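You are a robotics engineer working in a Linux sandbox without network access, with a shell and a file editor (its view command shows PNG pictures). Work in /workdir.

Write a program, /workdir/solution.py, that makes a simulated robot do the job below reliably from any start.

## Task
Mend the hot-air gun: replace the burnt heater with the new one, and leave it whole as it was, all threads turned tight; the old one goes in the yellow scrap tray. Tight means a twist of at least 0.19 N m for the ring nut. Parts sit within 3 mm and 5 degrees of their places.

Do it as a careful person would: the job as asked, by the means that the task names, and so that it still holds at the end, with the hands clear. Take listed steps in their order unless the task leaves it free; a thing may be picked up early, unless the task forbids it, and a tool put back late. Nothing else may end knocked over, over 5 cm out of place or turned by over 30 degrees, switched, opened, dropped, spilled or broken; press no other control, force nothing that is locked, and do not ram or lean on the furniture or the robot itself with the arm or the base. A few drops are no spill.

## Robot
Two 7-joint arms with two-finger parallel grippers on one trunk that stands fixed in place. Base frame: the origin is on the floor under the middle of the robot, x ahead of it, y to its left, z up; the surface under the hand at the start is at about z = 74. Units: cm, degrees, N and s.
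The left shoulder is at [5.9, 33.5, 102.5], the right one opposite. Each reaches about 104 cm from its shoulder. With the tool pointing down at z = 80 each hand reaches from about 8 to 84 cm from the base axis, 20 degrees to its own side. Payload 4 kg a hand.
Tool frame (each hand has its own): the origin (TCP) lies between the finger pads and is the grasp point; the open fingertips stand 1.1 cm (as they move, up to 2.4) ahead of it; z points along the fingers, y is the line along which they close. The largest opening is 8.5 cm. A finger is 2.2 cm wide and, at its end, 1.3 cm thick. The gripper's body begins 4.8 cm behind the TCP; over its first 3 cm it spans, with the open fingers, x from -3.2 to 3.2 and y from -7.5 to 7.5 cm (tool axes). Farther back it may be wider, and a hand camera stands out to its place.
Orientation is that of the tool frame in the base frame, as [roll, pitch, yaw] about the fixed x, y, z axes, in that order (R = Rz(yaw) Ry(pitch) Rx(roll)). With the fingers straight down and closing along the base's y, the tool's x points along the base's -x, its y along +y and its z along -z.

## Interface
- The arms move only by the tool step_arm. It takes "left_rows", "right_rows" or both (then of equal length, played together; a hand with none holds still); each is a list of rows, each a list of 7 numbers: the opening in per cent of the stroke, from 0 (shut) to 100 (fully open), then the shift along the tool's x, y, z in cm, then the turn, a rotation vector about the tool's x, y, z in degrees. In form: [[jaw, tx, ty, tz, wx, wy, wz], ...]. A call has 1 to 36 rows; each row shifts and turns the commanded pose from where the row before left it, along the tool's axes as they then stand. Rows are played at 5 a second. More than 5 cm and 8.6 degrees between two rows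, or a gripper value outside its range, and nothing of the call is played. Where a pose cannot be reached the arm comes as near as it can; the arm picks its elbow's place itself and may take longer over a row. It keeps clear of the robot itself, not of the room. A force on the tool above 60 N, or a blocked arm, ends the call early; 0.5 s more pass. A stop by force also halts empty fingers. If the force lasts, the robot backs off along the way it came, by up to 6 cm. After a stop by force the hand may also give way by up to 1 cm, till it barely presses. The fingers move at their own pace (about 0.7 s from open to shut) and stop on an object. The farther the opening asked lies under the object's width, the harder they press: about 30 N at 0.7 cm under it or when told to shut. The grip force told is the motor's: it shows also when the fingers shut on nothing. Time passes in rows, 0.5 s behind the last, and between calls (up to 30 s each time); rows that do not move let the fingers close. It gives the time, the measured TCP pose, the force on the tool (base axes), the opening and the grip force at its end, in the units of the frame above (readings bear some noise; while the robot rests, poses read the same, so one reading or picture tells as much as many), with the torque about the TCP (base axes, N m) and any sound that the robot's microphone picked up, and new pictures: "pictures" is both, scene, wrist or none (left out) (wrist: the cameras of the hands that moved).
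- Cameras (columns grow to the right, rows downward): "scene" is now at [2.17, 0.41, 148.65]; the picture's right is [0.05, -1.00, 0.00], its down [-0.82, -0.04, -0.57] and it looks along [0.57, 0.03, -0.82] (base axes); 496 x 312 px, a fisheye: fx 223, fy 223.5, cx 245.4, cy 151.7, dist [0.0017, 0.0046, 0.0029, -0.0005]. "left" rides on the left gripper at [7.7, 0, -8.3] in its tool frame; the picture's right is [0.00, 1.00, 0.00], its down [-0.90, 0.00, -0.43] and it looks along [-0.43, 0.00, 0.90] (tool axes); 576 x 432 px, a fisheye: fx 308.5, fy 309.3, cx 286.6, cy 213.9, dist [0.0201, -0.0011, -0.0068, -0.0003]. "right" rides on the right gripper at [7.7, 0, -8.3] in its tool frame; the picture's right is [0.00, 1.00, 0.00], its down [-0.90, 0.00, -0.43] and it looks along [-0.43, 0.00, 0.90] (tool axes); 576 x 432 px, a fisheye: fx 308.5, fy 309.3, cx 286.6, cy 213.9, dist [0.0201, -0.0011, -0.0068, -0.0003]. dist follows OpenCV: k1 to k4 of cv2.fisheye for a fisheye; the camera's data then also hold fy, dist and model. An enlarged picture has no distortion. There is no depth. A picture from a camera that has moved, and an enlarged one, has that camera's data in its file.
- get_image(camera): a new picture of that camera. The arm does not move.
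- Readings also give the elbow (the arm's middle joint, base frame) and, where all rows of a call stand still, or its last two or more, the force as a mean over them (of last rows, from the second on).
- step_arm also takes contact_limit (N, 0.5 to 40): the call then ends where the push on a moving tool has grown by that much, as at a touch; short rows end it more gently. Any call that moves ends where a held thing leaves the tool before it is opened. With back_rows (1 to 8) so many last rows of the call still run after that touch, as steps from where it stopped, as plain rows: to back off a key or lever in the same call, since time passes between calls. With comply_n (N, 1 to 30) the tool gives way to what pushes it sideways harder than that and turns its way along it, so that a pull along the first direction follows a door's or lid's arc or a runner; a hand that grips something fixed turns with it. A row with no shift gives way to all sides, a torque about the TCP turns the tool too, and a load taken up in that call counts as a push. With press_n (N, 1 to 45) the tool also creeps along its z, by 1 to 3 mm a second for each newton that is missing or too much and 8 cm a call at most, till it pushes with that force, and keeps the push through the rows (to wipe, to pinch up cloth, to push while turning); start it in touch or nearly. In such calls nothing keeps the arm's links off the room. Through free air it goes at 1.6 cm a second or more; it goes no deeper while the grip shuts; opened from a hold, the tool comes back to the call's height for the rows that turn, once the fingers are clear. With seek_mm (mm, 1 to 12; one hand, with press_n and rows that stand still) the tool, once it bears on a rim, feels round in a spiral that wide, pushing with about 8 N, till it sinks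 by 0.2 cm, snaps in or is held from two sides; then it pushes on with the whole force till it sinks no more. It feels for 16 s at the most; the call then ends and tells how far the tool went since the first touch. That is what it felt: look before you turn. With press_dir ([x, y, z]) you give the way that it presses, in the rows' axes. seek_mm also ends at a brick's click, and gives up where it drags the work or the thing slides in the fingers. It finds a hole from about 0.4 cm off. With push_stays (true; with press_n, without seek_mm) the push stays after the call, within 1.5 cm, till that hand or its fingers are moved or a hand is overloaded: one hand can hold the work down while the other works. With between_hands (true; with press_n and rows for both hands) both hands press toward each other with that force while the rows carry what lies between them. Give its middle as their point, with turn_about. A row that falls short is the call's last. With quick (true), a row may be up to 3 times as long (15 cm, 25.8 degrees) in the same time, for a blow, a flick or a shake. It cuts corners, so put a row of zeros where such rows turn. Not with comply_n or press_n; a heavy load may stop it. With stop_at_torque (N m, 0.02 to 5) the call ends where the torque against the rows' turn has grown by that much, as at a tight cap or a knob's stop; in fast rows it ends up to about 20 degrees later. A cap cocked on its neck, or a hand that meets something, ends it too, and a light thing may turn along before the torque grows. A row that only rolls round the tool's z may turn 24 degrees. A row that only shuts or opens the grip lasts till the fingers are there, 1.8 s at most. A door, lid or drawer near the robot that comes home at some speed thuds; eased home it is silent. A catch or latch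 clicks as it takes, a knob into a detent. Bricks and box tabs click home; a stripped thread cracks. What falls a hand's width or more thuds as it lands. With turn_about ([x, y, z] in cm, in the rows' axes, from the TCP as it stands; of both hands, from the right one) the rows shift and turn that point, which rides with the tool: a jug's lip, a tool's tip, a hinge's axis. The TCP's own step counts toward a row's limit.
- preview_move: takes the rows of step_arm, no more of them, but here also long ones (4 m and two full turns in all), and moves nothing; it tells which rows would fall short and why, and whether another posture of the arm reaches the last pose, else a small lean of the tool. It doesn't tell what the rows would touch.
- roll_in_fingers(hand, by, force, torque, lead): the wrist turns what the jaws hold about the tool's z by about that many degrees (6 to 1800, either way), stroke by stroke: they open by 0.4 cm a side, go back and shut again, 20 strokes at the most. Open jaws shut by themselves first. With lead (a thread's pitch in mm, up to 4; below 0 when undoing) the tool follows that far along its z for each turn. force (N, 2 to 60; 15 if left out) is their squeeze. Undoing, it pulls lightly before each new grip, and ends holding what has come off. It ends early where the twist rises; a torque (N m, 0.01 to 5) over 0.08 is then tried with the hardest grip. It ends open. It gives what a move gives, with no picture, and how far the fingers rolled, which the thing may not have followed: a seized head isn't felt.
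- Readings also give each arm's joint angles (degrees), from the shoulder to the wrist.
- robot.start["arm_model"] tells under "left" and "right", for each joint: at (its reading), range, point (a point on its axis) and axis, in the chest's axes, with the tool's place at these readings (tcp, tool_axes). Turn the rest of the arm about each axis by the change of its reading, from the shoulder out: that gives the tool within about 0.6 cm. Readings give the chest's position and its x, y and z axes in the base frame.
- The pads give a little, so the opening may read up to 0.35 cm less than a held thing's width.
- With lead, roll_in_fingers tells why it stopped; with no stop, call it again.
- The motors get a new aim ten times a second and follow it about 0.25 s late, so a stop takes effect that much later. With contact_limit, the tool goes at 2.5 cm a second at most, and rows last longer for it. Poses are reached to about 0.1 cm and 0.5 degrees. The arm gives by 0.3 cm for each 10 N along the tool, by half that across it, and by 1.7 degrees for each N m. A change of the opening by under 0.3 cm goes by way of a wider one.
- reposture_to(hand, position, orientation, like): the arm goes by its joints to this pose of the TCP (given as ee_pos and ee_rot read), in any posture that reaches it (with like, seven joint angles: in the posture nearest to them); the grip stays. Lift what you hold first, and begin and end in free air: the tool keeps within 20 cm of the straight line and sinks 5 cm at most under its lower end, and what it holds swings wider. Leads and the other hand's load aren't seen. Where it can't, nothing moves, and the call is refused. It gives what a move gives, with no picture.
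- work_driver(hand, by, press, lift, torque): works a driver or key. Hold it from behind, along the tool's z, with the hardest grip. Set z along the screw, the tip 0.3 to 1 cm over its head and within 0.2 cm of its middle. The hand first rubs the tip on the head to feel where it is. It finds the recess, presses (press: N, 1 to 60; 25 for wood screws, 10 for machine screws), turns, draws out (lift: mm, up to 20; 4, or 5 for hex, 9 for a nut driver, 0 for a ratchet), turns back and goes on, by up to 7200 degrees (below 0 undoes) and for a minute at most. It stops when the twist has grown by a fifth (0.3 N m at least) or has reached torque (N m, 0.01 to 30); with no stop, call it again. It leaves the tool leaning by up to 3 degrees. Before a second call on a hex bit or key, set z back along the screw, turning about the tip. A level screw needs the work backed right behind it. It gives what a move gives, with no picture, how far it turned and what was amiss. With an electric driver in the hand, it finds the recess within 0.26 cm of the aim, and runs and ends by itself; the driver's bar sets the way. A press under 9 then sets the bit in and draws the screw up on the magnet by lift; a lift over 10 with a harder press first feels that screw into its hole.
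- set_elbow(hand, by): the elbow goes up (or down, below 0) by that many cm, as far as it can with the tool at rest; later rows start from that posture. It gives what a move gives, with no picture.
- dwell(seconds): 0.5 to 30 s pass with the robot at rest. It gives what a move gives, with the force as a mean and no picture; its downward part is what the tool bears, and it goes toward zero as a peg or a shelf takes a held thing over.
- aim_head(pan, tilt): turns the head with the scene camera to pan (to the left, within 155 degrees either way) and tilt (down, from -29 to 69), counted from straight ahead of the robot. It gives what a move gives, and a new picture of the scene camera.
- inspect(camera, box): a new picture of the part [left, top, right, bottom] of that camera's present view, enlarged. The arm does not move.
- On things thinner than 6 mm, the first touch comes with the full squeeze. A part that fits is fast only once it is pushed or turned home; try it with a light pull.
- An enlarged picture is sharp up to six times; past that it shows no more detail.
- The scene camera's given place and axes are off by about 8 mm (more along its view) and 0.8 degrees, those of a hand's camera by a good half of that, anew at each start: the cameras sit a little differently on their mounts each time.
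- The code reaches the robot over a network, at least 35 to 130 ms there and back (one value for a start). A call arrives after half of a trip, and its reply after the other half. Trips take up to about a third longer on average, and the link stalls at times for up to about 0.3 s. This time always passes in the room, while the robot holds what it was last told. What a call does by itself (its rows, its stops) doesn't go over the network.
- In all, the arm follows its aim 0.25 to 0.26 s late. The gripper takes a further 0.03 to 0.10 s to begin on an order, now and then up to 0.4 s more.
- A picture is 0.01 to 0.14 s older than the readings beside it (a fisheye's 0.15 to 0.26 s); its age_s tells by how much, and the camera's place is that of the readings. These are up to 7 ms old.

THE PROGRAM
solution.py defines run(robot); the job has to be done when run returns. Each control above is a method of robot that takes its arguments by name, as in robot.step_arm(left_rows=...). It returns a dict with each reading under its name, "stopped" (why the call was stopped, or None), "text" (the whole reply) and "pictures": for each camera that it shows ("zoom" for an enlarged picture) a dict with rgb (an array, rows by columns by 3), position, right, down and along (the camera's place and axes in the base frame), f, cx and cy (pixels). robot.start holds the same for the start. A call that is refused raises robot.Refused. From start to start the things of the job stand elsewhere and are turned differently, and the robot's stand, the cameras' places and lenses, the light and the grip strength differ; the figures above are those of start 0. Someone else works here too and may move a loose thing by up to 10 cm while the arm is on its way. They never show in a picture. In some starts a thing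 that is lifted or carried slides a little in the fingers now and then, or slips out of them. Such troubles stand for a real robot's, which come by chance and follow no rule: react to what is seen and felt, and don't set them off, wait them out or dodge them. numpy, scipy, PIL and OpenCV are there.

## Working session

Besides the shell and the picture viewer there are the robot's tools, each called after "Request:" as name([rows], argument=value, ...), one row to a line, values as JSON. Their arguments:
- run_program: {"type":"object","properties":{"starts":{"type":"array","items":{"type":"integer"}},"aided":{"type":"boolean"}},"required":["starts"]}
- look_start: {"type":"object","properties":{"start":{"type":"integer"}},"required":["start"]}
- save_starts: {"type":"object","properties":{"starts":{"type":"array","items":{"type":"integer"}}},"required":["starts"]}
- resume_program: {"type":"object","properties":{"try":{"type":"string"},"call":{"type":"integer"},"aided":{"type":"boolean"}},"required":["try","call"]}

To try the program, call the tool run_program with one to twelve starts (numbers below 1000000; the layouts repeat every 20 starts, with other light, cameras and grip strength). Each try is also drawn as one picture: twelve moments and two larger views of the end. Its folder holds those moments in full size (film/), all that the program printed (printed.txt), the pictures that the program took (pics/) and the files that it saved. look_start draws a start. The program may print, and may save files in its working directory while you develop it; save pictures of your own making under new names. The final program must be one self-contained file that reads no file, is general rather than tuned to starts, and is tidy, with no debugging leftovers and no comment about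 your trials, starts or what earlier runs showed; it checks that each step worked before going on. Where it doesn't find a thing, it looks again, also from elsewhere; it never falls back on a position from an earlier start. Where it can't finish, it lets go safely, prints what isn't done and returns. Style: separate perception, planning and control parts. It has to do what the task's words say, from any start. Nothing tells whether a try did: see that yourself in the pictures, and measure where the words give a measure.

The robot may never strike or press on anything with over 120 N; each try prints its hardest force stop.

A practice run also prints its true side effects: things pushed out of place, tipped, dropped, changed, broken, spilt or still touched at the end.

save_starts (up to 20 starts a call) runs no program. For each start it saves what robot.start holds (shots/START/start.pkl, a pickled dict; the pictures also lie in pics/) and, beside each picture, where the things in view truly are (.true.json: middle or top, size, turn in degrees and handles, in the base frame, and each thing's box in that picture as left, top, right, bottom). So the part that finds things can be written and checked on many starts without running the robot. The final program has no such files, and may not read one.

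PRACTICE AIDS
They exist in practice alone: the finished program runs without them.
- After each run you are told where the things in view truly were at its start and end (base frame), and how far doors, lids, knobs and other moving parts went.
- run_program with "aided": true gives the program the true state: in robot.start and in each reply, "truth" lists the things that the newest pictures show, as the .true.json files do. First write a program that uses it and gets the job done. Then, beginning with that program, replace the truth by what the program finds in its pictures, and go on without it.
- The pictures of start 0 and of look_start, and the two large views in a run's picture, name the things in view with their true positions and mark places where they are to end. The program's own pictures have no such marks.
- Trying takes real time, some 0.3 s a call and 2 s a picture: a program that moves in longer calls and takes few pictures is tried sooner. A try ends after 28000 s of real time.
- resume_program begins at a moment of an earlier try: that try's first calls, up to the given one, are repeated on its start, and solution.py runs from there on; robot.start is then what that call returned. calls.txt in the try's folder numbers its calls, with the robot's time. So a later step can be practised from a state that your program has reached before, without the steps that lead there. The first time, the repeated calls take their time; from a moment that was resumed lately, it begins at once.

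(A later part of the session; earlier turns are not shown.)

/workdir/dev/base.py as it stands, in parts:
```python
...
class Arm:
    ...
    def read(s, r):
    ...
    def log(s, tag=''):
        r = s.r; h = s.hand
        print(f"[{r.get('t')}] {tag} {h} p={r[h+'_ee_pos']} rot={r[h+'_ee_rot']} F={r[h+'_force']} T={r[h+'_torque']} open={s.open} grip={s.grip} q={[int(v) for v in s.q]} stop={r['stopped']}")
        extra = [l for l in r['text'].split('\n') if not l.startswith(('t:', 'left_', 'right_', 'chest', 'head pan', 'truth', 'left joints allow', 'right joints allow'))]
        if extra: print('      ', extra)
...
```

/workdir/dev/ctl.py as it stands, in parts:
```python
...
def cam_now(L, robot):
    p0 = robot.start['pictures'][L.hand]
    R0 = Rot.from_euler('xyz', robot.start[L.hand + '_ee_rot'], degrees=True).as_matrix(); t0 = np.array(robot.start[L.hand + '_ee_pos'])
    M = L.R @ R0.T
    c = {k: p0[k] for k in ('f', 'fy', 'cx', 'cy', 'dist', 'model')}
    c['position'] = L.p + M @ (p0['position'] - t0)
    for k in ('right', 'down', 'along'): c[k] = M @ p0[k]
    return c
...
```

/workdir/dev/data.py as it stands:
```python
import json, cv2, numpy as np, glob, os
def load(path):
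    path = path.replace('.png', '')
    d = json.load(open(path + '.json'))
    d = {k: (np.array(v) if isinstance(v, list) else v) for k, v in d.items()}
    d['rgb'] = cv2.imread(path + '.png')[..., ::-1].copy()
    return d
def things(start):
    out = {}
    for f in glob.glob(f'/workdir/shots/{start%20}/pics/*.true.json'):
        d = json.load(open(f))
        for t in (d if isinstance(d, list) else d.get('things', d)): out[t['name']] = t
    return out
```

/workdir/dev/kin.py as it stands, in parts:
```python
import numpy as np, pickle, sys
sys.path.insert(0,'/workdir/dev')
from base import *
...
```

View /workdir/m.png

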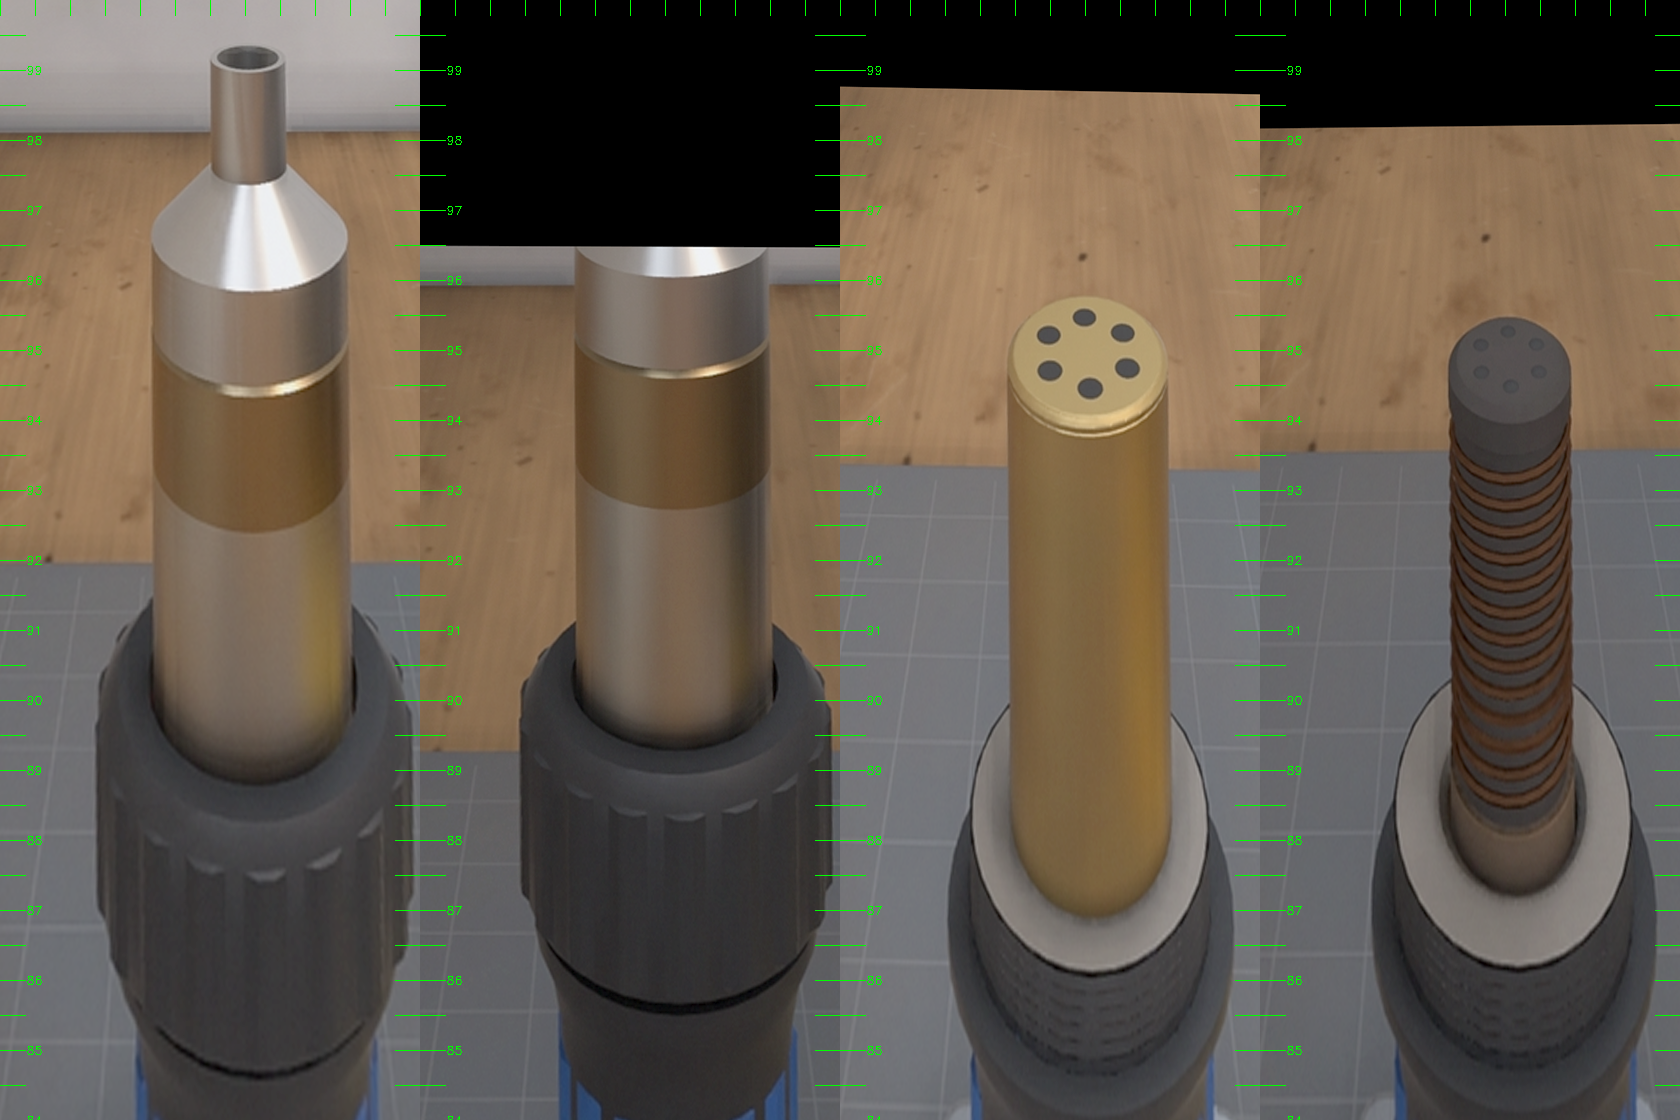

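```bash
mkdir -p /workdir/src; cd /workdir; cat > src/10_geometry.py <<'E'
"""Mend a hot-air gun: take it apart, swap the burnt heater for the new one, put it together again.

The left hand does the work and holds every part from the side, with its camera on top.
Lengths are in cm, angles in degrees, forces in N.
"""
import itertools

import cv2
import numpy as np
from scipy.optimize import least_squares
from scipy.spatial.transform import Rotation

# ======================================================================================
# Geometry
# ======================================================================================
UP = np.array([0.0, 0.0, 1.0])
FLAT = np.array([1.0, 1.0, 0.0])
FINGERS_DOWN = np.diag([-1.0, 1.0, -1.0])


class Failure(Exception):
    """A step that could not be brought to its end."""


def turn(vector):
    """The rotation matrix of a rotation vector in degrees."""
    return Rotation.from_rotvec(np.asarray(vector, float), degrees=True).as_matrix()


def turn_between(start, end):
    """The rotation vector, in the axes of start, that takes start to end."""
    return Rotation.from_matrix(start.T @ end).as_rotvec(degrees=True)


def unit(vector):
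    return vector / (np.linalg.norm(vector, axis=-1, keepdims=True) + 1e-12)


def bearing(vector):
    return float(np.degrees(np.arctan2(vector[1], vector[0])))


def towards(azimuth):
    return np.array([np.cos(np.radians(azimuth)), np.sin(np.radians(azimuth)), 0.0])


def attitude(azimuth, dip, roll=0.0):
    """Tool axes of a hand that comes from that azimuth and points down by dip, camera on top."""
    return turn([0, 0, azimuth]) @ turn([0, 90 - dip, 0]) @ FINGERS_DOWN @ turn([roll, 0, 0])


class Pose:
    """A frame: its origin p and the matrix R of its axes. A part has its origin at its foot, z along its axis."""

    def __init__(self, p, R=None):
        self.p = np.array(p, float)
        self.R = np.eye(3) if R is None else np.array(R, float)

    def __matmul__(self, other):
        return Pose(self.p + self.R @ other.p, self.R @ other.R)

    def inverse(self):
        return Pose(-self.R.T @ self.p, self.R.T)

    def outward(self, points):
        return np.asarray(points) @ self.R.T + self.p

    def inward(self, points):
        return (np.asarray(points) - self.p) @ self.R

    def shifted(self, shift):
        return Pose(self.p + shift, self.R)

    def along(self, length):
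        """The point that far along the z axis."""
        return self.p + length * self.R[:, 2]

    @property
    def lean(self):
        return float(np.degrees(np.arccos(np.clip(self.R[2, 2], -1, 1))))
E
cat > src/20_shapes.py <<'E'


# ======================================================================================
# Perception: shapes of the parts
# ======================================================================================
def circle(radius, height, centre=(0.0, 0.0), spacing=0.14):
    """Points and tangents of a level circle."""
    a = np.linspace(0, 2 * np.pi, max(8, int(2 * np.pi * radius / spacing)), endpoint=False)
    points = np.stack([centre[0] + radius * np.cos(a), centre[1] + radius * np.sin(a), 0 * a + height], 1)
    return points, np.stack([-np.sin(a), np.cos(a), 0 * a], 1)


class Lathed:
    """A part that is round about its axis.

    hull: (height, radius) from foot to top; rims: (height, radius) of circles that show;
    flanks: (height, radius, height, radius) of walls whose outline shows;
    holes: (height, pitch radius, radius) of the six holes in its top.
    """
    spins = (0,)

    def __init__(self, hull, rims, flanks, holes=None):
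        self.hull, self.rims, self.flanks, self.holes = np.array(hull, float), rims, flanks, holes
        self.height, self.radius = self.hull[-1, 0], self.hull[:, 1].max()
        self.middle = (self.hull[0, 0] + self.height) / 2
        if holes:
            self.spins = range(0, 60, 10)

    def contains(self, points):
        radius = np.interp(points[..., 2], *self.hull.T, left=0, right=0)
        return np.hypot(points[..., 0], points[..., 1]) < radius - 0.04

    def outline(self, eye):
        """Points and tangents of the edges that show from the eye, all in the part's frame."""
        pieces = [circle(radius, height) for height, radius in self.rims]
        if self.holes:
            height, pitch, radius = self.holes
            pieces += [circle(radius, height, pitch * towards(a)) for a in range(0, 360, 60)]
        for h0, r0, h1, r1 in self.flanks:
            cosine = (r0 + (r1 - r0) * (eye[2] - h0) / (h1 - h0)) / (np.hypot(*eye[:2]) + 1e-9)
            for side in (-1, 1) if abs(cosine) < 0.95 else ():
                out = towards(bearing(eye) + side * np.degrees(np.arccos(cosine)))
                low, high = r0 * out + h0 * UP, r1 * out + h1 * UP
                count = max(2, int(np.linalg.norm(np.cross(high - low, unit(eye - high))) / 0.14))
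                pieces.append((np.linspace(low, high, count), np.tile(unit(high - low), (count, 1))))
        points, tangents = (np.concatenate(column) for column in zip(*pieces))
        rays = points[:, None] + unit(eye - points)[:, None] * np.geomspace(0.15, 16, 36)[:, None]
        shown = ~self.contains(rays).any(1)
        return points[shown], tangents[shown]


class TrayShape:
    """The scrap tray; x runs along its length."""
    half, height, wall, middle, radius = np.array([6.0, 3.5]), 2.4, 0.35, 1.2, 7.0
    spins = range(0, 180, 4)

    def outline(self, eye):
        points, tangents = [], []
        for along, across in ((0, 1), (1, 0)):
            for side in (-1, 1):
                facing = side * eye[across] > self.half[across]
                for t in np.arange(0.8 - self.half[along], self.half[along] - 0.7, 0.4):
                    point = np.array([0.0, 0.0, 0.0 if facing else self.height])
                    point[along], point[across] = t, side * self.half[across]
                    points.append(point)
                    tangents.append(np.eye(3)[along])
        return np.array(points), np.array(tangents)


NECK_HEIGHT = 13.7      # top of the handle's neck over the mat
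SOCKET_DEPTH = 1.8      # how deep a heater sits in the neck
RACK_HEIGHT = 0.4       # foot of the new heater over the mat
NUT_HANG = 0.4          # how far the loose nut hangs under the barrel's foot
NUT_TRAVEL = 0.6        # the nut's way from loose to tight
THREAD_PITCH = 0.2

BARREL = Lathed(hull=[(0, 1.35), (7.65, 1.35), (8.75, 0.52), (10.2, 0.52)],
                rims=[(10.2, 0.52), (10.2, 0.43), (8.75, 0.52), (7.65, 1.35), (6.55, 1.35), (4.7, 1.35)],
                flanks=[(3.0, 1.35, 7.65, 1.35), (7.7, 1.31, 8.7, 0.56), (8.8, 0.52, 10.15, 0.52)])
NEW_HEATER = Lathed(hull=[(0, 0.85), (7.8, 0.85)], rims=[(7.75, 0.85)],
                    flanks=[(2.2, 0.85, 7.7, 0.85)], holes=(7.8, 0.45, 0.11))
BURNT_HEATER = Lathed(hull=[(0, 0.85), (7.8, 0.85)], rims=[(7.75, 0.85)],
                      flanks=[(2.2, 0.85, 7.7, 0.85)], holes=(7.8, 0.45, 0.11))
HOOD = Lathed(hull=[(0, 1.1), (6.2, 1.1)], rims=[(6.1, 1.08)],
              flanks=[(0.1, 1.1, 6.0, 1.1)], holes=(6.2, 0.62, 0.17))
NECK = Lathed(hull=[(-2.5, 1.95), (-1.2, 1.95), (-1.2, 1.6), (0, 1.6)], rims=[(0, 1.6), (0, 1.0), (-1.2, 1.95)], flanks=[])
TRAY = TrayShape()
E
cat > src/30_vision.py <<'E'


# ======================================================================================
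# Perception: cameras and edge fitting
# ======================================================================================
class View:
    """A picture and its camera. mount (shift, turn; in the camera's axes) corrects the camera's given place."""

    def __init__(self, picture, mount=np.zeros(6)):
        self.picture, self.rgb = picture, picture.get("rgb")
        axes = np.array([picture["right"], picture["down"], picture["along"]], float).T
        self.given = Pose(picture["position"], Rotation.from_matrix(axes).as_matrix())
        self.eye = self.given @ Pose(mount[:3], turn(mount[3:]))
        self.focal = np.array([picture["f"], picture.get("fy", picture["f"])], float)
        self.centre = np.array([picture["cx"], picture["cy"]], float)
        self.bend = np.array(picture["dist"], float) if picture.get("model") == "fisheye" else None

    def project(self, points):
        q = self.eye.inward(points)
        if self.bend is None:
            return q[..., :2] / np.maximum(q[..., 2:], 1e-3) * self.focal + self.centre
        off_axis = np.hypot(q[..., 0], q[..., 1]) + 1e-12
        angle = np.arctan2(off_axis, q[..., 2])
        bent = angle * np.polyval([*self.bend[::-1], 1], np.minimum(angle, 1.6) ** 2)
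        return q[..., :2] * (bent / off_axis)[..., None] * self.focal + self.centre

    def cast(self, pixels, height):
        """Where the rays through these pixels meet the level plane at that height."""
        q = (np.asarray(pixels, float) - self.centre) / self.focal
        depth = np.ones(q.shape[:-1])
        if self.bend is not None:
            bent = np.hypot(q[..., 0], q[..., 1]) + 1e-12
            angle = bent
            for _ in range(4):
                angle = bent / np.polyval([*self.bend[::-1], 1], angle ** 2)
            q, depth = q * (np.sin(angle) / bent)[..., None], np.cos(angle)
        rays = np.concatenate([q, depth[..., None]], -1) @ self.eye.R.T
        return self.eye.p + rays * ((height - self.eye.p[2]) / np.minimum(rays[..., 2:], -1e-3))

    def scale(self, point):
        """Pixels for each cm at that point."""
        ray = unit(point - self.eye.p)
        across = unit(np.cross(ray, self.eye.R[:, 1]))
        return float(np.linalg.norm(self.project(point + 0.1 * across) - self.project(point)) / 0.1)

    def shows(self, pixels, margin=2):
        return np.all((pixels > margin) & (pixels < np.array(self.rgb.shape[1::-1]) - 1 - margin), -1)


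def sample(image, pixels):
    """The image's values at these pixels, zero outside it."""
    grid = np.asarray(pixels, np.float32).reshape(-1, pixels.shape[-2], 2)
    values = cv2.remap(image, grid, None, cv2.INTER_LINEAR, borderMode=cv2.BORDER_CONSTANT)
    return values.reshape(pixels.shape[:-1] + image.shape[2:])


def edge_field(image, blur, faint):
    """For each pixel the edge's strength times the cosine and the sine of twice its direction.

    With faint, the strength levels off at 1 for steps well over that contrast.
    """
    smooth = cv2.GaussianBlur(image, (0, 0), max(blur, 0.5))
    gain = max(blur, 0.8) * 2.5 / 8
    gx, gy = (cv2.Sobel(smooth, cv2.CV_32F, *order) * gain for order in ((1, 0), (0, 1)))
    xx, yy, xy = (gx * gx).sum(2), (gy * gy).sum(2), (gx * gy).sum(2)
    field = np.dstack([xx - yy, 2 * xy])
    return field / (xx + yy + faint ** 2)[..., None] if faint else field


def doubled(normals):
    return np.stack([normals[..., 0] ** 2 - normals[..., 1] ** 2, 2 * normals[..., 0] * normals[..., 1]], -1)


def lattice(reach, step):
    """Offsets on a grid of three dimensions."""
    ticks = [np.arange(-int(r / s + 0.5), int(r / s + 0.5) + 1) * s for r, s in zip(reach, step)]
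    return np.stack(np.meshgrid(*ticks, indexing="ij"), -1).reshape(-1, 3)


def nudged(pose, change, pivot, axes=np.eye(3)):
    """The pose shifted by change[:3] and turned by change[3:] about its point at height pivot, in those axes."""
    R = turn(axes @ change[3:6]) @ pose.R
    return Pose(pose.along(pivot) + axes @ change[:3] - pivot * R[:, 2], R)


class Sighting:
    """One shape, matched to the edges in one view."""

    def __init__(self, view, shape, pose, image=None, hidden=None):
        self.view, self.shape, self.pose, self.hidden = view, shape, pose, hidden
        self.image = np.log(view.rgb.astype(np.float32) + 12) if image is None else image
        self.scale = view.scale(pose.along(shape.middle))
        self.quality = 0.0

    def outline(self, pose):
        """The shape's edge points, their pixels and the edges' normals in the picture."""
        points, tangents = self.shape.outline(pose.inward(self.view.eye.p))
        if self.hidden:
            shown = ~self.hidden(pose.outward(points), self.view.eye.p)
            points, tangents = points[shown], tangents[shown]
        pixels = self.view.project(pose.outward(points))
        course = unit(self.view.project(pose.outward(points + 0.01 * tangents)) - pixels)
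        return points, pixels, course[:, ::-1] * [1, -1]

    def search(self, offsets, step, turns=(np.zeros(3),), pivot=0.0):
        """Moves the pose to the offset, turn and spin at which the outline lies best on edges."""
        field = edge_field(self.image, 0.7 * step * self.scale, 0.06)

        def scores(pose, shifts):
            points, _, normals = self.outline(pose)
            if not len(points):
                return np.zeros(len(shifts))
            pixels = self.view.project(pose.outward(points) + shifts[:, None])
            return (sample(field, pixels) * doubled(normals)).sum(2).mean(1)

        trials = []
        for change in turns:
            pose = nudged(self.pose, np.r_[0, 0, 0, change], pivot)
            score = np.concatenate([scores(pose, part) for part in np.array_split(offsets, 1 + len(offsets) // 2000)])
            best = offsets[np.argsort(-score)[:150]]
            for spin in self.shape.spins:
                spun = Pose(pose.p, pose.R @ turn([0, 0, spin]))
                score = scores(spun, best)
                trials.append((score.max(), spun.shifted(best[score.argmax()])))
        score, self.pose = max(trials, key=lambda trial: trial[0])
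        return score

    def match(self, field, reach):
        """Pairs each point of the outline with the best edge across it within reach."""
        points, pixels, normals = self.outline(self.pose)
        self.expected = max(len(points), 1)
        steps = np.linspace(-1, 1, 21) * max(reach * self.scale, 2.0)
        probes = pixels[:, None] + normals[:, None] * steps[:, None]
        values = sample(field, probes) if len(points) else np.zeros((0, 21, 2))
        across = (values * doubled(normals)[:, None]).sum(2)
        strength = np.sqrt(np.maximum(across, 0))
        left, here, right = strength[:, :-2], strength[:, 1:-1], strength[:, 2:]
        aligned = across[:, 1:-1] > 0.6 * np.linalg.norm(values[:, 1:-1], axis=2)
        merit = np.where((here >= left) & (here > right) & aligned & (here > 0.035), np.sqrt(here), 0)
        merit = merit * (1 - 0.6 * (steps[1:-1] / steps[-1]) ** 2)
        row, best = np.arange(len(points)), merit.argmax(1)
        a, b, c = left[row, best], here[row, best], right[row, best]
        offset = steps[best + 1] + (steps[1] - steps[0]) * 0.5 * (a - c) / np.minimum(a - 2 * b + c, -1e-6)
        keep = (merit[row, best] > 0) & self.view.shows(pixels, 3)
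        self.points, self.normals = points[keep], normals[keep]
        self.edges = (pixels + normals * offset[:, None])[keep]

    def misses(self, pose, view=None):
        """How far, in cm, the matched edges lie from the outline at that pose."""
        pixels = (view or self.view).project(pose.outward(self.points))
        return ((pixels - self.edges) * self.normals).sum(1) / self.scale

    def refine(self, spread, axes=np.eye(3), pivot=0.0, prior=None, grain=0.02):
        """Fits the pose to the edges. spread: how far it may stray from the prior (three shifts, three turns)."""
        prior = prior or self.pose
        grain = max(grain, 0.4 / self.scale)
        field = edge_field(self.image, grain * self.scale, 0)
        spread = np.asarray(spread, float)
        for reach in (8, 5, 3, 3):
            self.match(field, reach * grain)
            if len(self.points) < 12:
                return self
            start = self.pose
            lean = np.degrees(np.cross(prior.R[:, 2], start.R[:, 2]))
            strayed = np.r_[(start.along(pivot) - prior.along(pivot)) @ axes, lean @ axes]

            def errors(change):
                miss = self.misses(nudged(start, change, pivot, axes)) / (grain * reach / 3)
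                return np.r_[softened(miss), (strayed + change) / spread]

            self.pose = nudged(start, least_squares(errors, np.zeros(6), max_nfev=12).x, pivot, axes)
        self.quality = float((np.abs(self.misses(self.pose)) < 1.6 * grain).sum() / self.expected)
        return self


def softened(misses):
    """Residuals whose squares give Cauchy's loss, so that stray edges count little."""
    return 0.5 * np.sign(misses) * np.sqrt(np.log1p(misses ** 2))


def calibrate(groups):
    """Finds the hand camera's true mount from upright things, each seen from several sides.

    groups: for each thing its sightings. Gives the mount and each thing's foot.
    """
    def errors(x):
        parts = [x[:3] / 0.6, x[3:6] / 0.8]
        for sightings, foot in zip(groups, x[6:].reshape(-1, 3)):
            for s in sightings:
                pose = Pose(foot, turn([0, 0, bearing(s.pose.R[:, 0])]))
                parts.append(softened(s.misses(pose, View(s.view.picture, x[:6])) / grain))
        return np.concatenate(parts)

    x = np.r_[np.zeros(6), np.ravel([np.median([s.pose.p for s in group], 0) for group in groups])]
    for grain in (0.5, 0.1, 0.03):
        x = least_squares(errors, x, max_nfev=20).x
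    return x[:6], x[6:].reshape(-1, 3)
E
cat > dev/lib.py <<'E'
import sys, glob; sys.path.insert(0, '/workdir/dev')
from data import *
for _f in sorted(glob.glob('/workdir/src/*.py')): exec(compile(open(_f).read(), _f, 'exec'))
np.set_printoptions(precision=2, suppress=True, linewidth=160)
def draw(s, size=None, pose=None):
    im = s.view.rgb[..., ::-1].copy()
    pts, px, n = s.outline(pose or s.pose)
    for u, v in px: cv2.circle(im, (int(round(u*16)), int(round(v*16))), 16, (0, 0, 255), -1, cv2.LINE_AA, 4)
    if hasattr(s, 'edges') and pose is None:
        for (u, v), m in zip(s.edges, s.misses(s.pose)):
            if abs(m) < 0.035: cv2.circle(im, (int(round(u*16)), int(round(v*16))), 16, (0, 255, 0), -1, cv2.LINE_AA, 4)
    cv2.putText(im, f'{s.quality:.2f}', (5, 20), 0, 0.7, (0, 255, 0), 2)
    return im
def sheet(ims, cols, size, out='/workdir/m.png'):
    ims = [cv2.resize(i, (size, int(i.shape[0]*size/i.shape[1])), interpolation=cv2.INTER_AREA) for i in ims]
    h = max(i.shape[0] for i in ims); M = np.zeros((h*((len(ims)+cols-1)//cols), size*cols, 3), np.uint8)
    for k, i in enumerate(ims): M[k//cols*h:k//cols*h+i.shape[0], k%cols*size:(k%cols+1)*size] = i
    cv2.imwrite(out, M)
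E
cat > dev/t_cal.py <<'E'
from lib import *
import time, pickle
def upright(view, shape, foot, reach=1.4):
    s = Sighting(view, shape, Pose(foot))
    ray = unit(s.pose.along(shape.middle) - view.eye.p); a = unit(np.cross(ray, view.eye.R[:, 1])); b = np.cross(ray, a)
    s.sc = s.search(lattice((reach, reach, 1.0), (0.1, 0.1, 0.5)) @ np.array([a, b, ray]), 0.1)
    return s.refine([1, 1, 1, 0.5, 0.5, 30], pivot=shape.middle)
if __name__ == '__main__':
  ims = []
  for st in (0, 2, 4, 5, 7, 8, 9, 12, 14, 15, 18, 19):
    T = things(st); G = np.array([*T['ring nut']['centre'][:2], 88.6]); H = np.array([*T['new heater']['centre'][:2], 75.3])
    fs = sorted(glob.glob(f'/workdir/runs/013_start{st}/pics/*zoom.png'))[1:]
    t0 = time.time()
    gs = [upright(View(load(f)), BARREL, G) for f in fs[0::2]]; hs = [upright(View(load(f)), NEW_HEATER, H) for f in fs[1::2]]
    t1 = time.time()
    mount, feet = calibrate([gs, hs])
    print(st, 'q', np.array([s.quality for s in gs + hs]), 'mount', mount, 'err', feet[0] - G, feet[1] - H, round(t1 - t0, 1), round(time.time() - t1, 1))
    if st == 0: ims += [draw(s) for s in gs + hs]
  sheet(ims, 3, 576)
E
cd dev; python3 t_cal.py
```

```text
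0 q [0.71 0.9  0.8  0.75 0.69 0.96 0.97 0.94 0.95] mount [-0.27  0.09  0.6   0.3  -0.58  0.28] err [-0.11 -0.06  0.08] [-0.09  0.06 -0.02] 5.5 3.0
2 q [0.76 0.88 0.84 0.72 0.74 0.92 0.86 0.88 0.88] mount [ 0.08 -0.46 -1.45  0.44 -0.33  0.38] err [-0.07 -0.04  0.11] [-0.08  0.06 -0.1 ] 4.7 1.6
4 q [0.77 0.87 0.82 0.75 0.67 0.98 0.98 0.94 0.87] mount [ 0.28 -0.21  0.01 -0.17 -0.06  0.31] err [ 0.02 -0.07  0.1 ] [-0.01 -0.04  0.02] 4.0 1.9
5 q [0.69 0.88 0.81 0.72 0.69 0.84 0.85 0.85 0.94] mount [ 0.08 -0.23  0.96  0.12 -0.14 -0.57] err [0.01 0.04 0.09] [0.04 0.09 0.08] 3.5 1.6
7 q [0.71 0.84 0.85 0.76 0.65 0.88 0.85 0.88 0.95] mount [ 0.03  0.24  0.44  0.06  0.21 -0.23] err [0.07 0.05 0.12] [0.05 0.11 0.03] 3.7 1.6
8 q [0.74 0.82 0.85 0.76 0.69 0.91 0.94 0.89 0.87] mount [ 0.08 -0.29 -0.21 -0.   -0.27  0.1 ] err [0.03 0.04 0.15] [0.1  0.06 0.12] 3.6 1.7
9 q [0.7  0.88 0.88 0.75 0.69 0.97 0.88 0.97 0.94] mount [-0.31  0.29  0.4   0.15  0.35  0.15] err [ 0.07 -0.04  0.11] [ 0.06 -0.03  0.06] 2.9 1.4
12 q [0.73 0.85 0.86 0.76 0.66 0.9  0.85 0.84 0.95] mount [-0.43 -0.12 -0.96 -0.01  0.14  0.  ] err [0.01 0.04 0.13] [0.05 0.14 0.04] 3.1 1.8
14 q [0.71 0.86 0.81 0.73 0.68 0.96 0.92 0.93 0.97] mount [-0.03  0.03  0.53  0.14 -0.44  0.08] err [-0.03  0.    0.08] [-0.04  0.04  0.1 ] 3.4 1.8
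15 q [0.78 0.81 0.8  0.74 0.65 0.86 0.89 0.95 0.99] mount [ 0.28  0.19 -1.31  0.12  0.23 -0.1 ] err [0.09 0.07 0.14] [0.09 0.04 0.02] 3.3 1.6
18 q [0.73 0.88 0.86 0.72 0.71 0.93 0.97 0.94 0.95] mount [-0.02 -0.26  0.49  0.12 -0.15 -0.21] err [0.04 0.04 0.09] [ 0.07  0.1  -0.01] 3.7 1.5
19 q [0.71 0.81 0.81 0.71 0.68 0.96 0.93 0.97 0.9 ] mount [ 0.14  0.04 -0.63 -0.06  0.45  0.04] err [-0.03  0.06  0.09] [-0.08  0.14 -0.  ] 3.5 1.4
```

View /workdir/m.png

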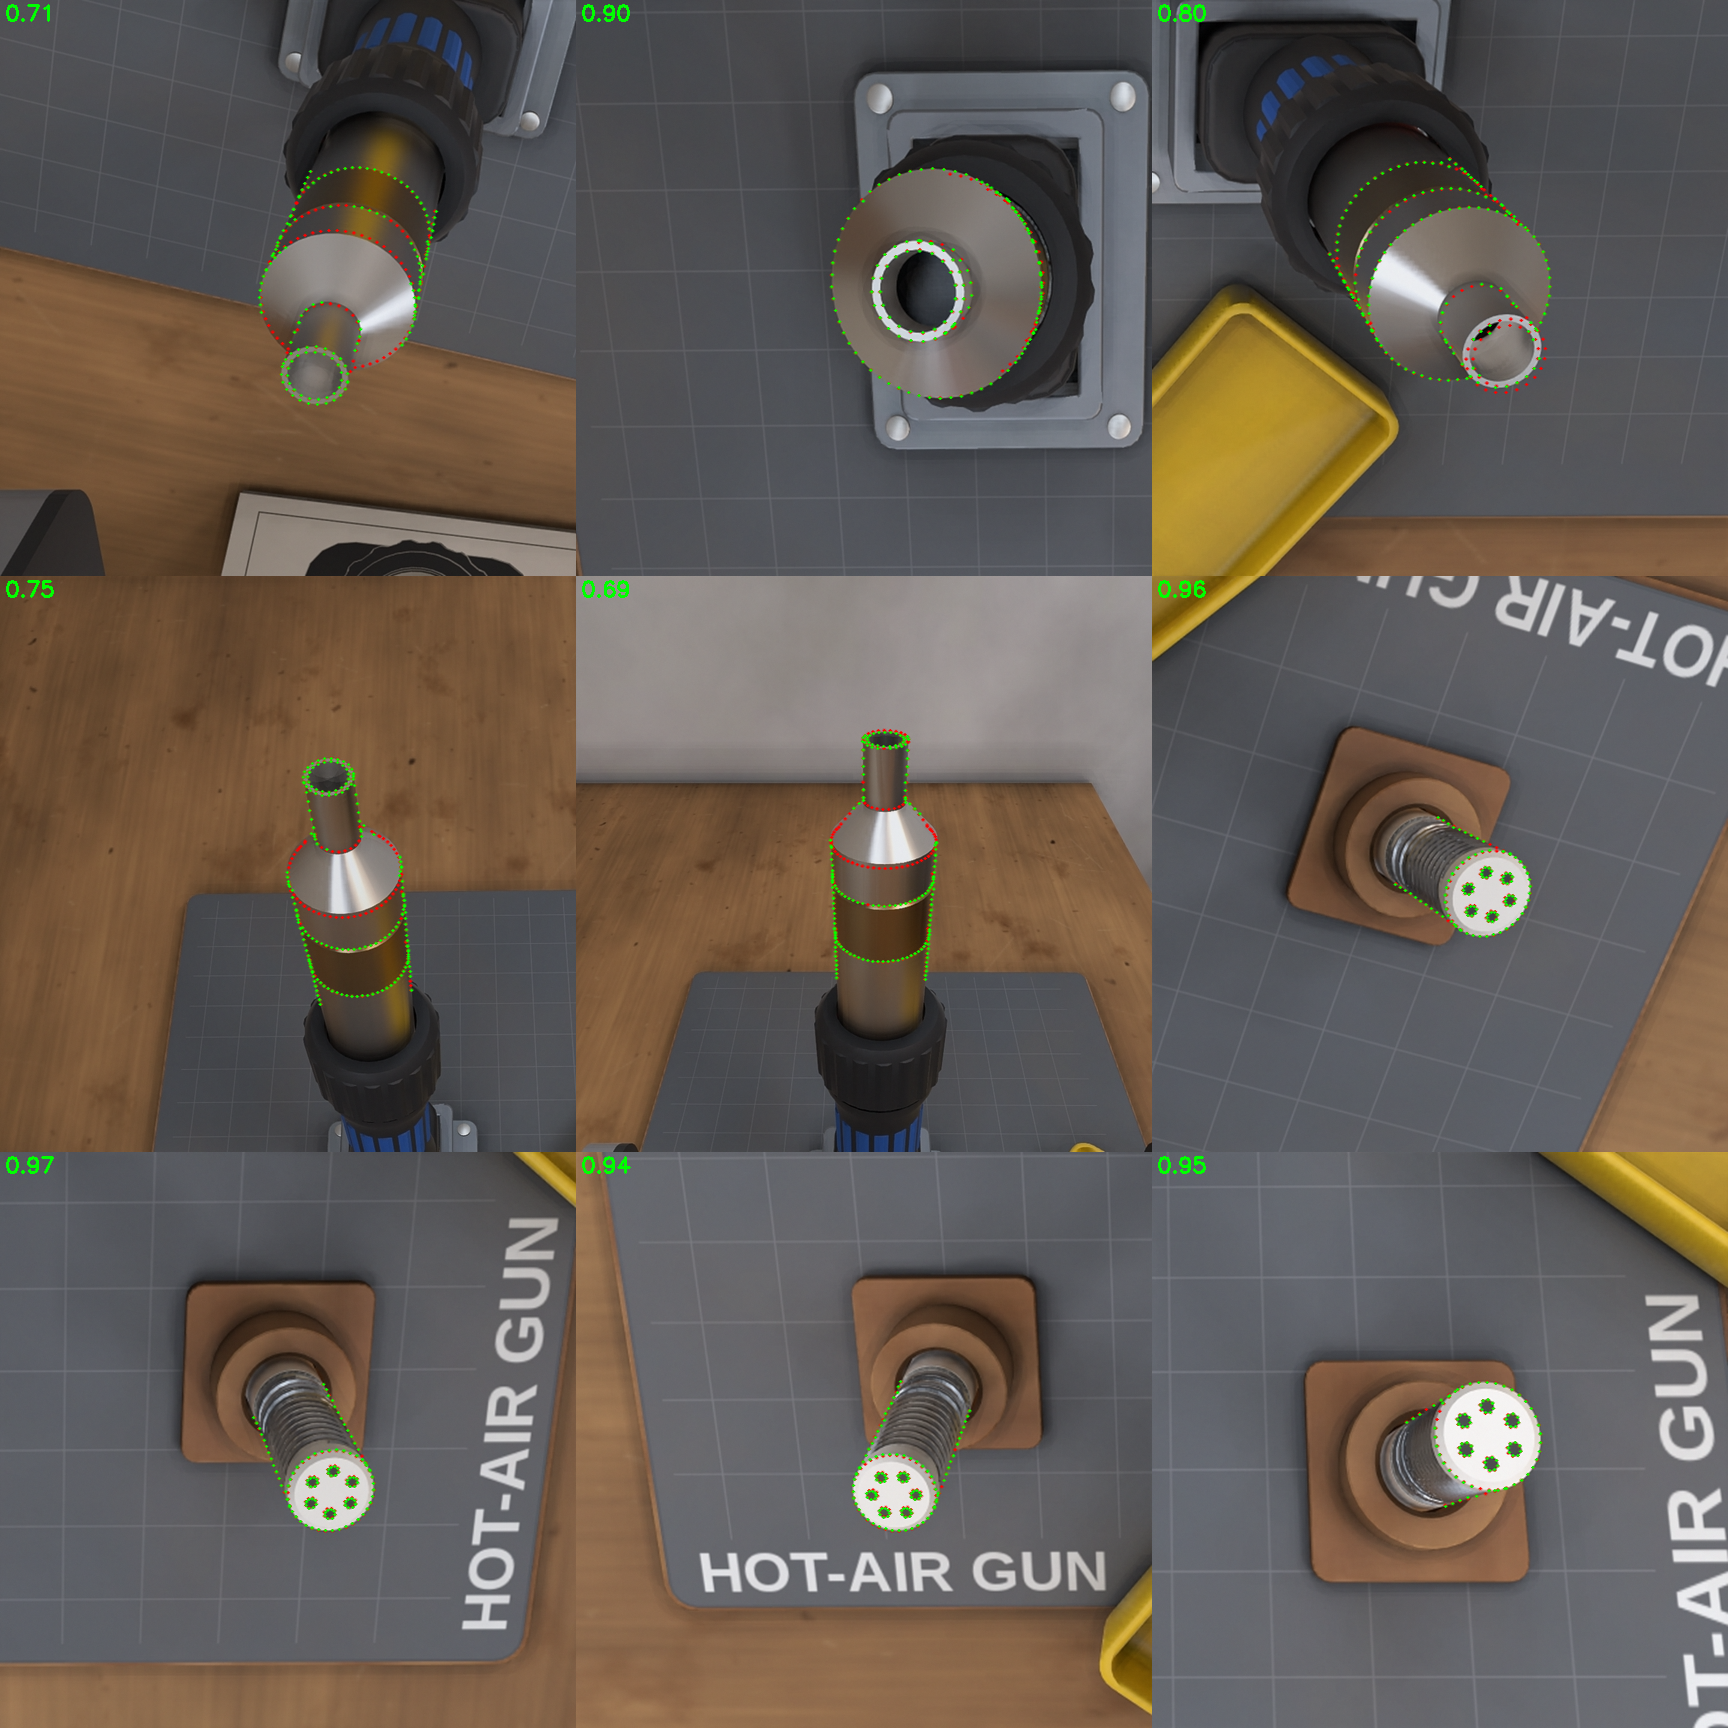

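```bash
cd /workdir/dev; cat > t_prof.py <<'E'
from lib import *
from t_cal import upright
def profile(items, shape, span=0.16):
    """items: (view, pose). prints best h, r for each rim and r for each flank"""
    fields = [edge_field(np.log(v.rgb.astype(np.float32) + 12), 0.015 * v.scale(p.along(shape.middle)), 0.15) for v, p in items]
    d = np.arange(-span, span + 1e-6, 0.01)
    def scan(sub, dhs, drs, centre=None):
        tot = np.zeros((len(dhs), len(drs))); n = 0
        for (v, p), f in zip(items, fields):
            pts, tan = sub.outline(p.inward(v.eye.p))
            if not len(pts): continue
            px = v.project(p.outward(pts)); c = unit(v.project(p.outward(pts + 0.01 * tan)) - px); nn = doubled(c[:, ::-1] * [1, -1])
            rad = unit(pts * FLAT) if centre is None else centre(pts)
            Q = pts + dhs[:, None, None, None] * (UP if centre is None else unit(pts * FLAT - 0.1 * rad)[None, None] * 0 + UP) + drs[None, :, None, None] * rad
            tot += (sample(f, v.project(p.outward(Q))) * nn).sum((2, 3)); n += len(pts)
        tot /= max(n, 1); i, j = np.unravel_index(tot.argmax(), tot.shape)
        return dhs[i], drs[j], tot[i, j]
    for h, r in shape.rims:
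        dh, dr, sc = scan(Lathed(shape.hull, [(h, r)], []), d, d[abs(d) < 0.061])
        print(f'rim {h} {r} -> {h+dh:.2f} {r+dr:.2f} score {sc:.2f}')
    for fl in shape.flanks:
        class Sub:
            def outline(s, eye):
                x = Lathed(shape.hull, [(-50, 0.1)], [fl]); p, t = x.outline(eye); k = p[:, 2] > -40; return p[k], t[k]
        dh, dr, sc = scan(Sub(), np.zeros(1), d[abs(d) < 0.11]); print('flank', fl, f'dr {dr:.2f} score {sc:.2f}')
    if shape.holes:
        h, pr, r = shape.holes; best = []
        for dp in np.arange(-0.04, 0.041, 0.01):
          for dr in np.arange(-0.03, 0.031, 0.01):
            best.append((scan(Lathed(shape.hull, [], [], (h, pr + dp, r + dr)), np.arange(-0.06, 0.061, 0.02), np.zeros(1)), pr + dp, r + dr))
        b = max(best, key=lambda b: b[0][2]); print('holes', np.round([h + b[0][0], b[1], b[2], b[0][2]], 3))
if __name__ == '__main__':
  A, B = [], []
  for st in (0, 2, 5, 9, 15):
    T = things(st); G = np.array([*T['ring nut']['centre'][:2], 88.6]); H = np.array([*T['new heater']['centre'][:2], 75.3])
    fs = sorted(glob.glob(f'/workdir/runs/013_start{st}/pics/*zoom.png'))[1:]
    gs = [upright(View(load(f)), BARREL, G) for f in fs[0::2]]; hs = [upright(View(load(f)), NEW_HEATER, H) for f in fs[1::2]]
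    A += [(s.view, s.pose) for s in gs]; B += [(s.view, s.pose) for s in hs]
  profile(A, BARREL); profile(B, NEW_HEATER)
E
python3 t_prof.py
```

```text
rim 10.2 0.52 -> 10.19 0.52 score 0.82
rim 10.2 0.43 -> 10.19 0.42 score 0.86
rim 8.75 0.52 -> 8.68 0.52 score 0.65
rim 7.65 1.35 -> 7.75 1.35 score 0.78
rim 6.55 1.35 -> 6.43 1.36 score 0.70
rim 4.7 1.35 -> 4.72 1.36 score 0.69
flank (3.0, 1.35, 7.65, 1.35) dr 0.00 score 0.76
flank (7.7, 1.31, 8.7, 0.56) dr 0.05 score 0.49
flank (8.8, 0.52, 10.15, 0.52) dr 0.00 score 0.71
rim 7.75 0.85 -> 7.72 0.86 score 0.92
flank (2.2, 0.85, 7.7, 0.85) dr 0.00 score 0.70
holes [7.84 0.45 0.1  0.96]
```

```bash
cd /workdir; python3 - <<'E'
import re
s=open('src/20_shapes.py').read()
s=s.replace("""hull=[(0, 1.35), (7.65, 1.35), (8.75, 0.52), (10.2, 0.52)],
                rims=[(10.2, 0.52), (10.2, 0.43), (8.75, 0.52), (7.65, 1.35), (6.55, 1.35), (4.7, 1.35)],
                flanks=[(3.0, 1.35, 7.65, 1.35), (7.7, 1.31, 8.7, 0.56), (8.8, 0.52, 10.15, 0.52)])""","""hull=[(0, 1.35), (7.78, 1.35), (8.7, 0.52), (10.2, 0.52)],
                rims=[(10.2, 0.52), (10.2, 0.42), (8.7, 0.52), (7.78, 1.35), (6.46, 1.35), (4.75, 1.35)],
                flanks=[(3.0, 1.35, 7.7, 1.35), (7.78, 1.35, 8.7, 0.52), (8.8, 0.52, 10.15, 0.52)])""")
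s=s.replace("rims=[(7.75, 0.85)]","rims=[(7.68, 0.86)]").replace("(7.8, 0.45, 0.11)","(7.8, 0.45, 0.1)")
open('src/20_shapes.py','w').write(s)
E
cd dev; cat > t_prof2.py <<'E'
from lib import *
from t_cal import upright
from t_prof import profile
A, B = [], []
for st in (0, 2, 4, 5, 7, 8, 9, 12, 14, 15, 18, 19):
    T = things(st); G = np.array([*T['ring nut']['centre'][:2], 88.6]); H = np.array([*T['new heater']['centre'][:2], 75.3])
    fs = sorted(glob.glob(f'/workdir/runs/013_start{st}/pics/*zoom.png'))[1:]
    gs = [upright(View(load(f)), BARREL, G) for f in fs[0::2]]; hs = [upright(View(load(f)), NEW_HEATER, H) for f in fs[1::2]]
    mount, feet = calibrate([gs, hs])
    res = []
    for g, foot in ((gs, feet[0]), (hs, feet[1])):
        for s in g:
            res.append(np.median(np.abs(s.misses(Pose(foot, turn([0, 0, bearing(s.pose.R[:, 0])])), View(s.view.picture, mount)))))
    print(st, 'q', np.array([s.quality for s in gs + hs]), 'mount', mount, 'err', feet[0] - G, feet[1] - H, 'res', np.array(res) * 10)
    if st < 8: A += [(s.view, s.pose) for s in gs]; B += [(s.view, s.pose) for s in hs]
profile(A, BARREL); profile(B, NEW_HEATER)
E
python3 t_prof2.py
```

```text
0 q [0.93 0.84 0.91 0.94 0.9  0.97 0.98 0.97 0.93] mount [-0.29  0.15  0.66  0.39 -0.54  0.2 ] err [-0.1  -0.02  0.04] [-0.08  0.04  0.01] res [0.48 0.25 0.15 0.08 0.13 0.1  0.07 0.07 0.25]
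2 q [0.96 0.87 0.88 0.95 0.95 0.96 0.97 0.95 0.92] mount [ 0.08 -0.46 -1.41  0.46 -0.32  0.34] err [-0.07 -0.03  0.08] [-0.08  0.05 -0.07] res [0.08 0.13 0.1  0.13 0.09 0.05 0.09 0.09 0.15]
4 q [0.94 0.88 0.92 0.94 0.9  0.97 0.98 0.95 0.88] mount [ 0.27 -0.19  0.05 -0.13 -0.02  0.25] err [ 0.03 -0.06  0.08] [-0.02 -0.05  0.04] res [0.11 0.24 0.1  0.18 0.17 0.18 0.09 0.1  0.21]
5 q [0.94 0.84 0.91 0.94 0.9  0.96 0.96 0.96 0.94] mount [ 0.07 -0.24  1.03  0.13 -0.11 -0.6 ] err [0.   0.06 0.06] [0.05 0.07 0.14] res [0.12 0.15 0.08 0.1  0.13 0.09 0.07 0.09 0.26]
7 q [0.92 0.82 0.9  0.95 0.88 0.97 0.97 0.98 0.96] mount [ 0.02  0.24  0.49  0.07  0.23 -0.27] err [0.07 0.06 0.08] [0.06 0.09 0.08] res [0.07 0.17 0.08 0.12 0.11 0.06 0.06 0.06 0.11]
8 q [0.91 0.85 0.9  0.94 0.86 0.96 0.97 0.97 0.88] mount [ 0.06 -0.3  -0.23 -0.02 -0.23  0.05] err [0.04 0.04 0.09] [0.09 0.06 0.15] res [0.07 0.1  0.08 0.1  0.22 0.07 0.06 0.06 0.09]
9 q [0.95 0.84 0.9  0.94 0.9  0.97 0.99 0.97 0.94] mount [-0.33  0.28  0.44  0.15  0.4   0.04] err [ 0.08 -0.02  0.08] [ 0.05 -0.05  0.09] res [0.09 0.12 0.12 0.1  0.1  0.11 0.1  0.08 0.14]
12 q [0.95 0.84 0.9  0.96 0.9  0.97 0.95 0.98 0.98] mount [-0.46 -0.13 -0.91 -0.01  0.21 -0.11] err [0.02 0.06 0.09] [0.04 0.11 0.08] res [0.09 0.33 0.08 0.17 0.1  0.06 0.12 0.08 0.1 ]
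14 q [0.94 0.84 0.89 0.95 0.9  0.97 0.96 0.97 0.97] mount [-0.04  0.03  0.57  0.15 -0.41  0.03] err [-0.03  0.01  0.06] [-0.04  0.03  0.15] res [0.06 0.21 0.06 0.27 0.13 0.08 0.08 0.07 0.17]
15 q [0.92 0.82 0.92 0.96 0.91 0.96 0.99 0.97 0.97] mount [ 0.28  0.18 -1.28  0.11  0.23 -0.12] err [0.08 0.07 0.08] [0.09 0.03 0.07] res [0.08 0.1  0.1  0.13 0.14 0.09 0.12 0.07 0.13]
18 q [0.94 0.82 0.9  0.92 0.9  0.96 0.97 0.97 0.96] mount [-0.03 -0.26  0.53  0.12 -0.11 -0.28] err [0.05 0.06 0.06] [0.07 0.08 0.03] res [0.12 0.11 0.13 0.08 0.08 0.1  0.08 0.05 0.13]
19 q [0.93 0.85 0.91 0.95 0.91 0.95 0.97 0.97 0.93] mount [ 0.15  0.06 -0.6  -0.03  0.44  0.05] err [-0.04  0.08  0.06] [-0.07  0.13  0.04] res [0.08 0.2  0.13 0.17 0.13 0.05 0.12 0.08 0.09]
rim 10.2 0.52 -> 10.19 0.52 score 0.86
rim 10.2 0.42 -> 10.20 0.43 score 0.92
rim 8.7 0.52 -> 8.69 0.52 score 0.67
rim 7.78 1.35 -> 7.78 1.35 score 0.82
rim 6.46 1.35 -> 6.45 1.35 score 0.72
rim 4.75 1.35 -> 4.77 1.36 score 0.70
flank (3.0, 1.35, 7.7, 1.35) dr 0.00 score 0.76
flank (7.78, 1.35, 8.7, 0.52) dr 0.01 score 0.74
flank (8.8, 0.52, 10.15, 0.52) dr 0.00 score 0.70
rim 7.68 0.86 -> 7.68 0.86 score 0.92
flank (2.2, 0.85, 7.7, 0.85) dr 0.00 score 0.70
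holes [7.8  0.45 0.1  0.96]
```

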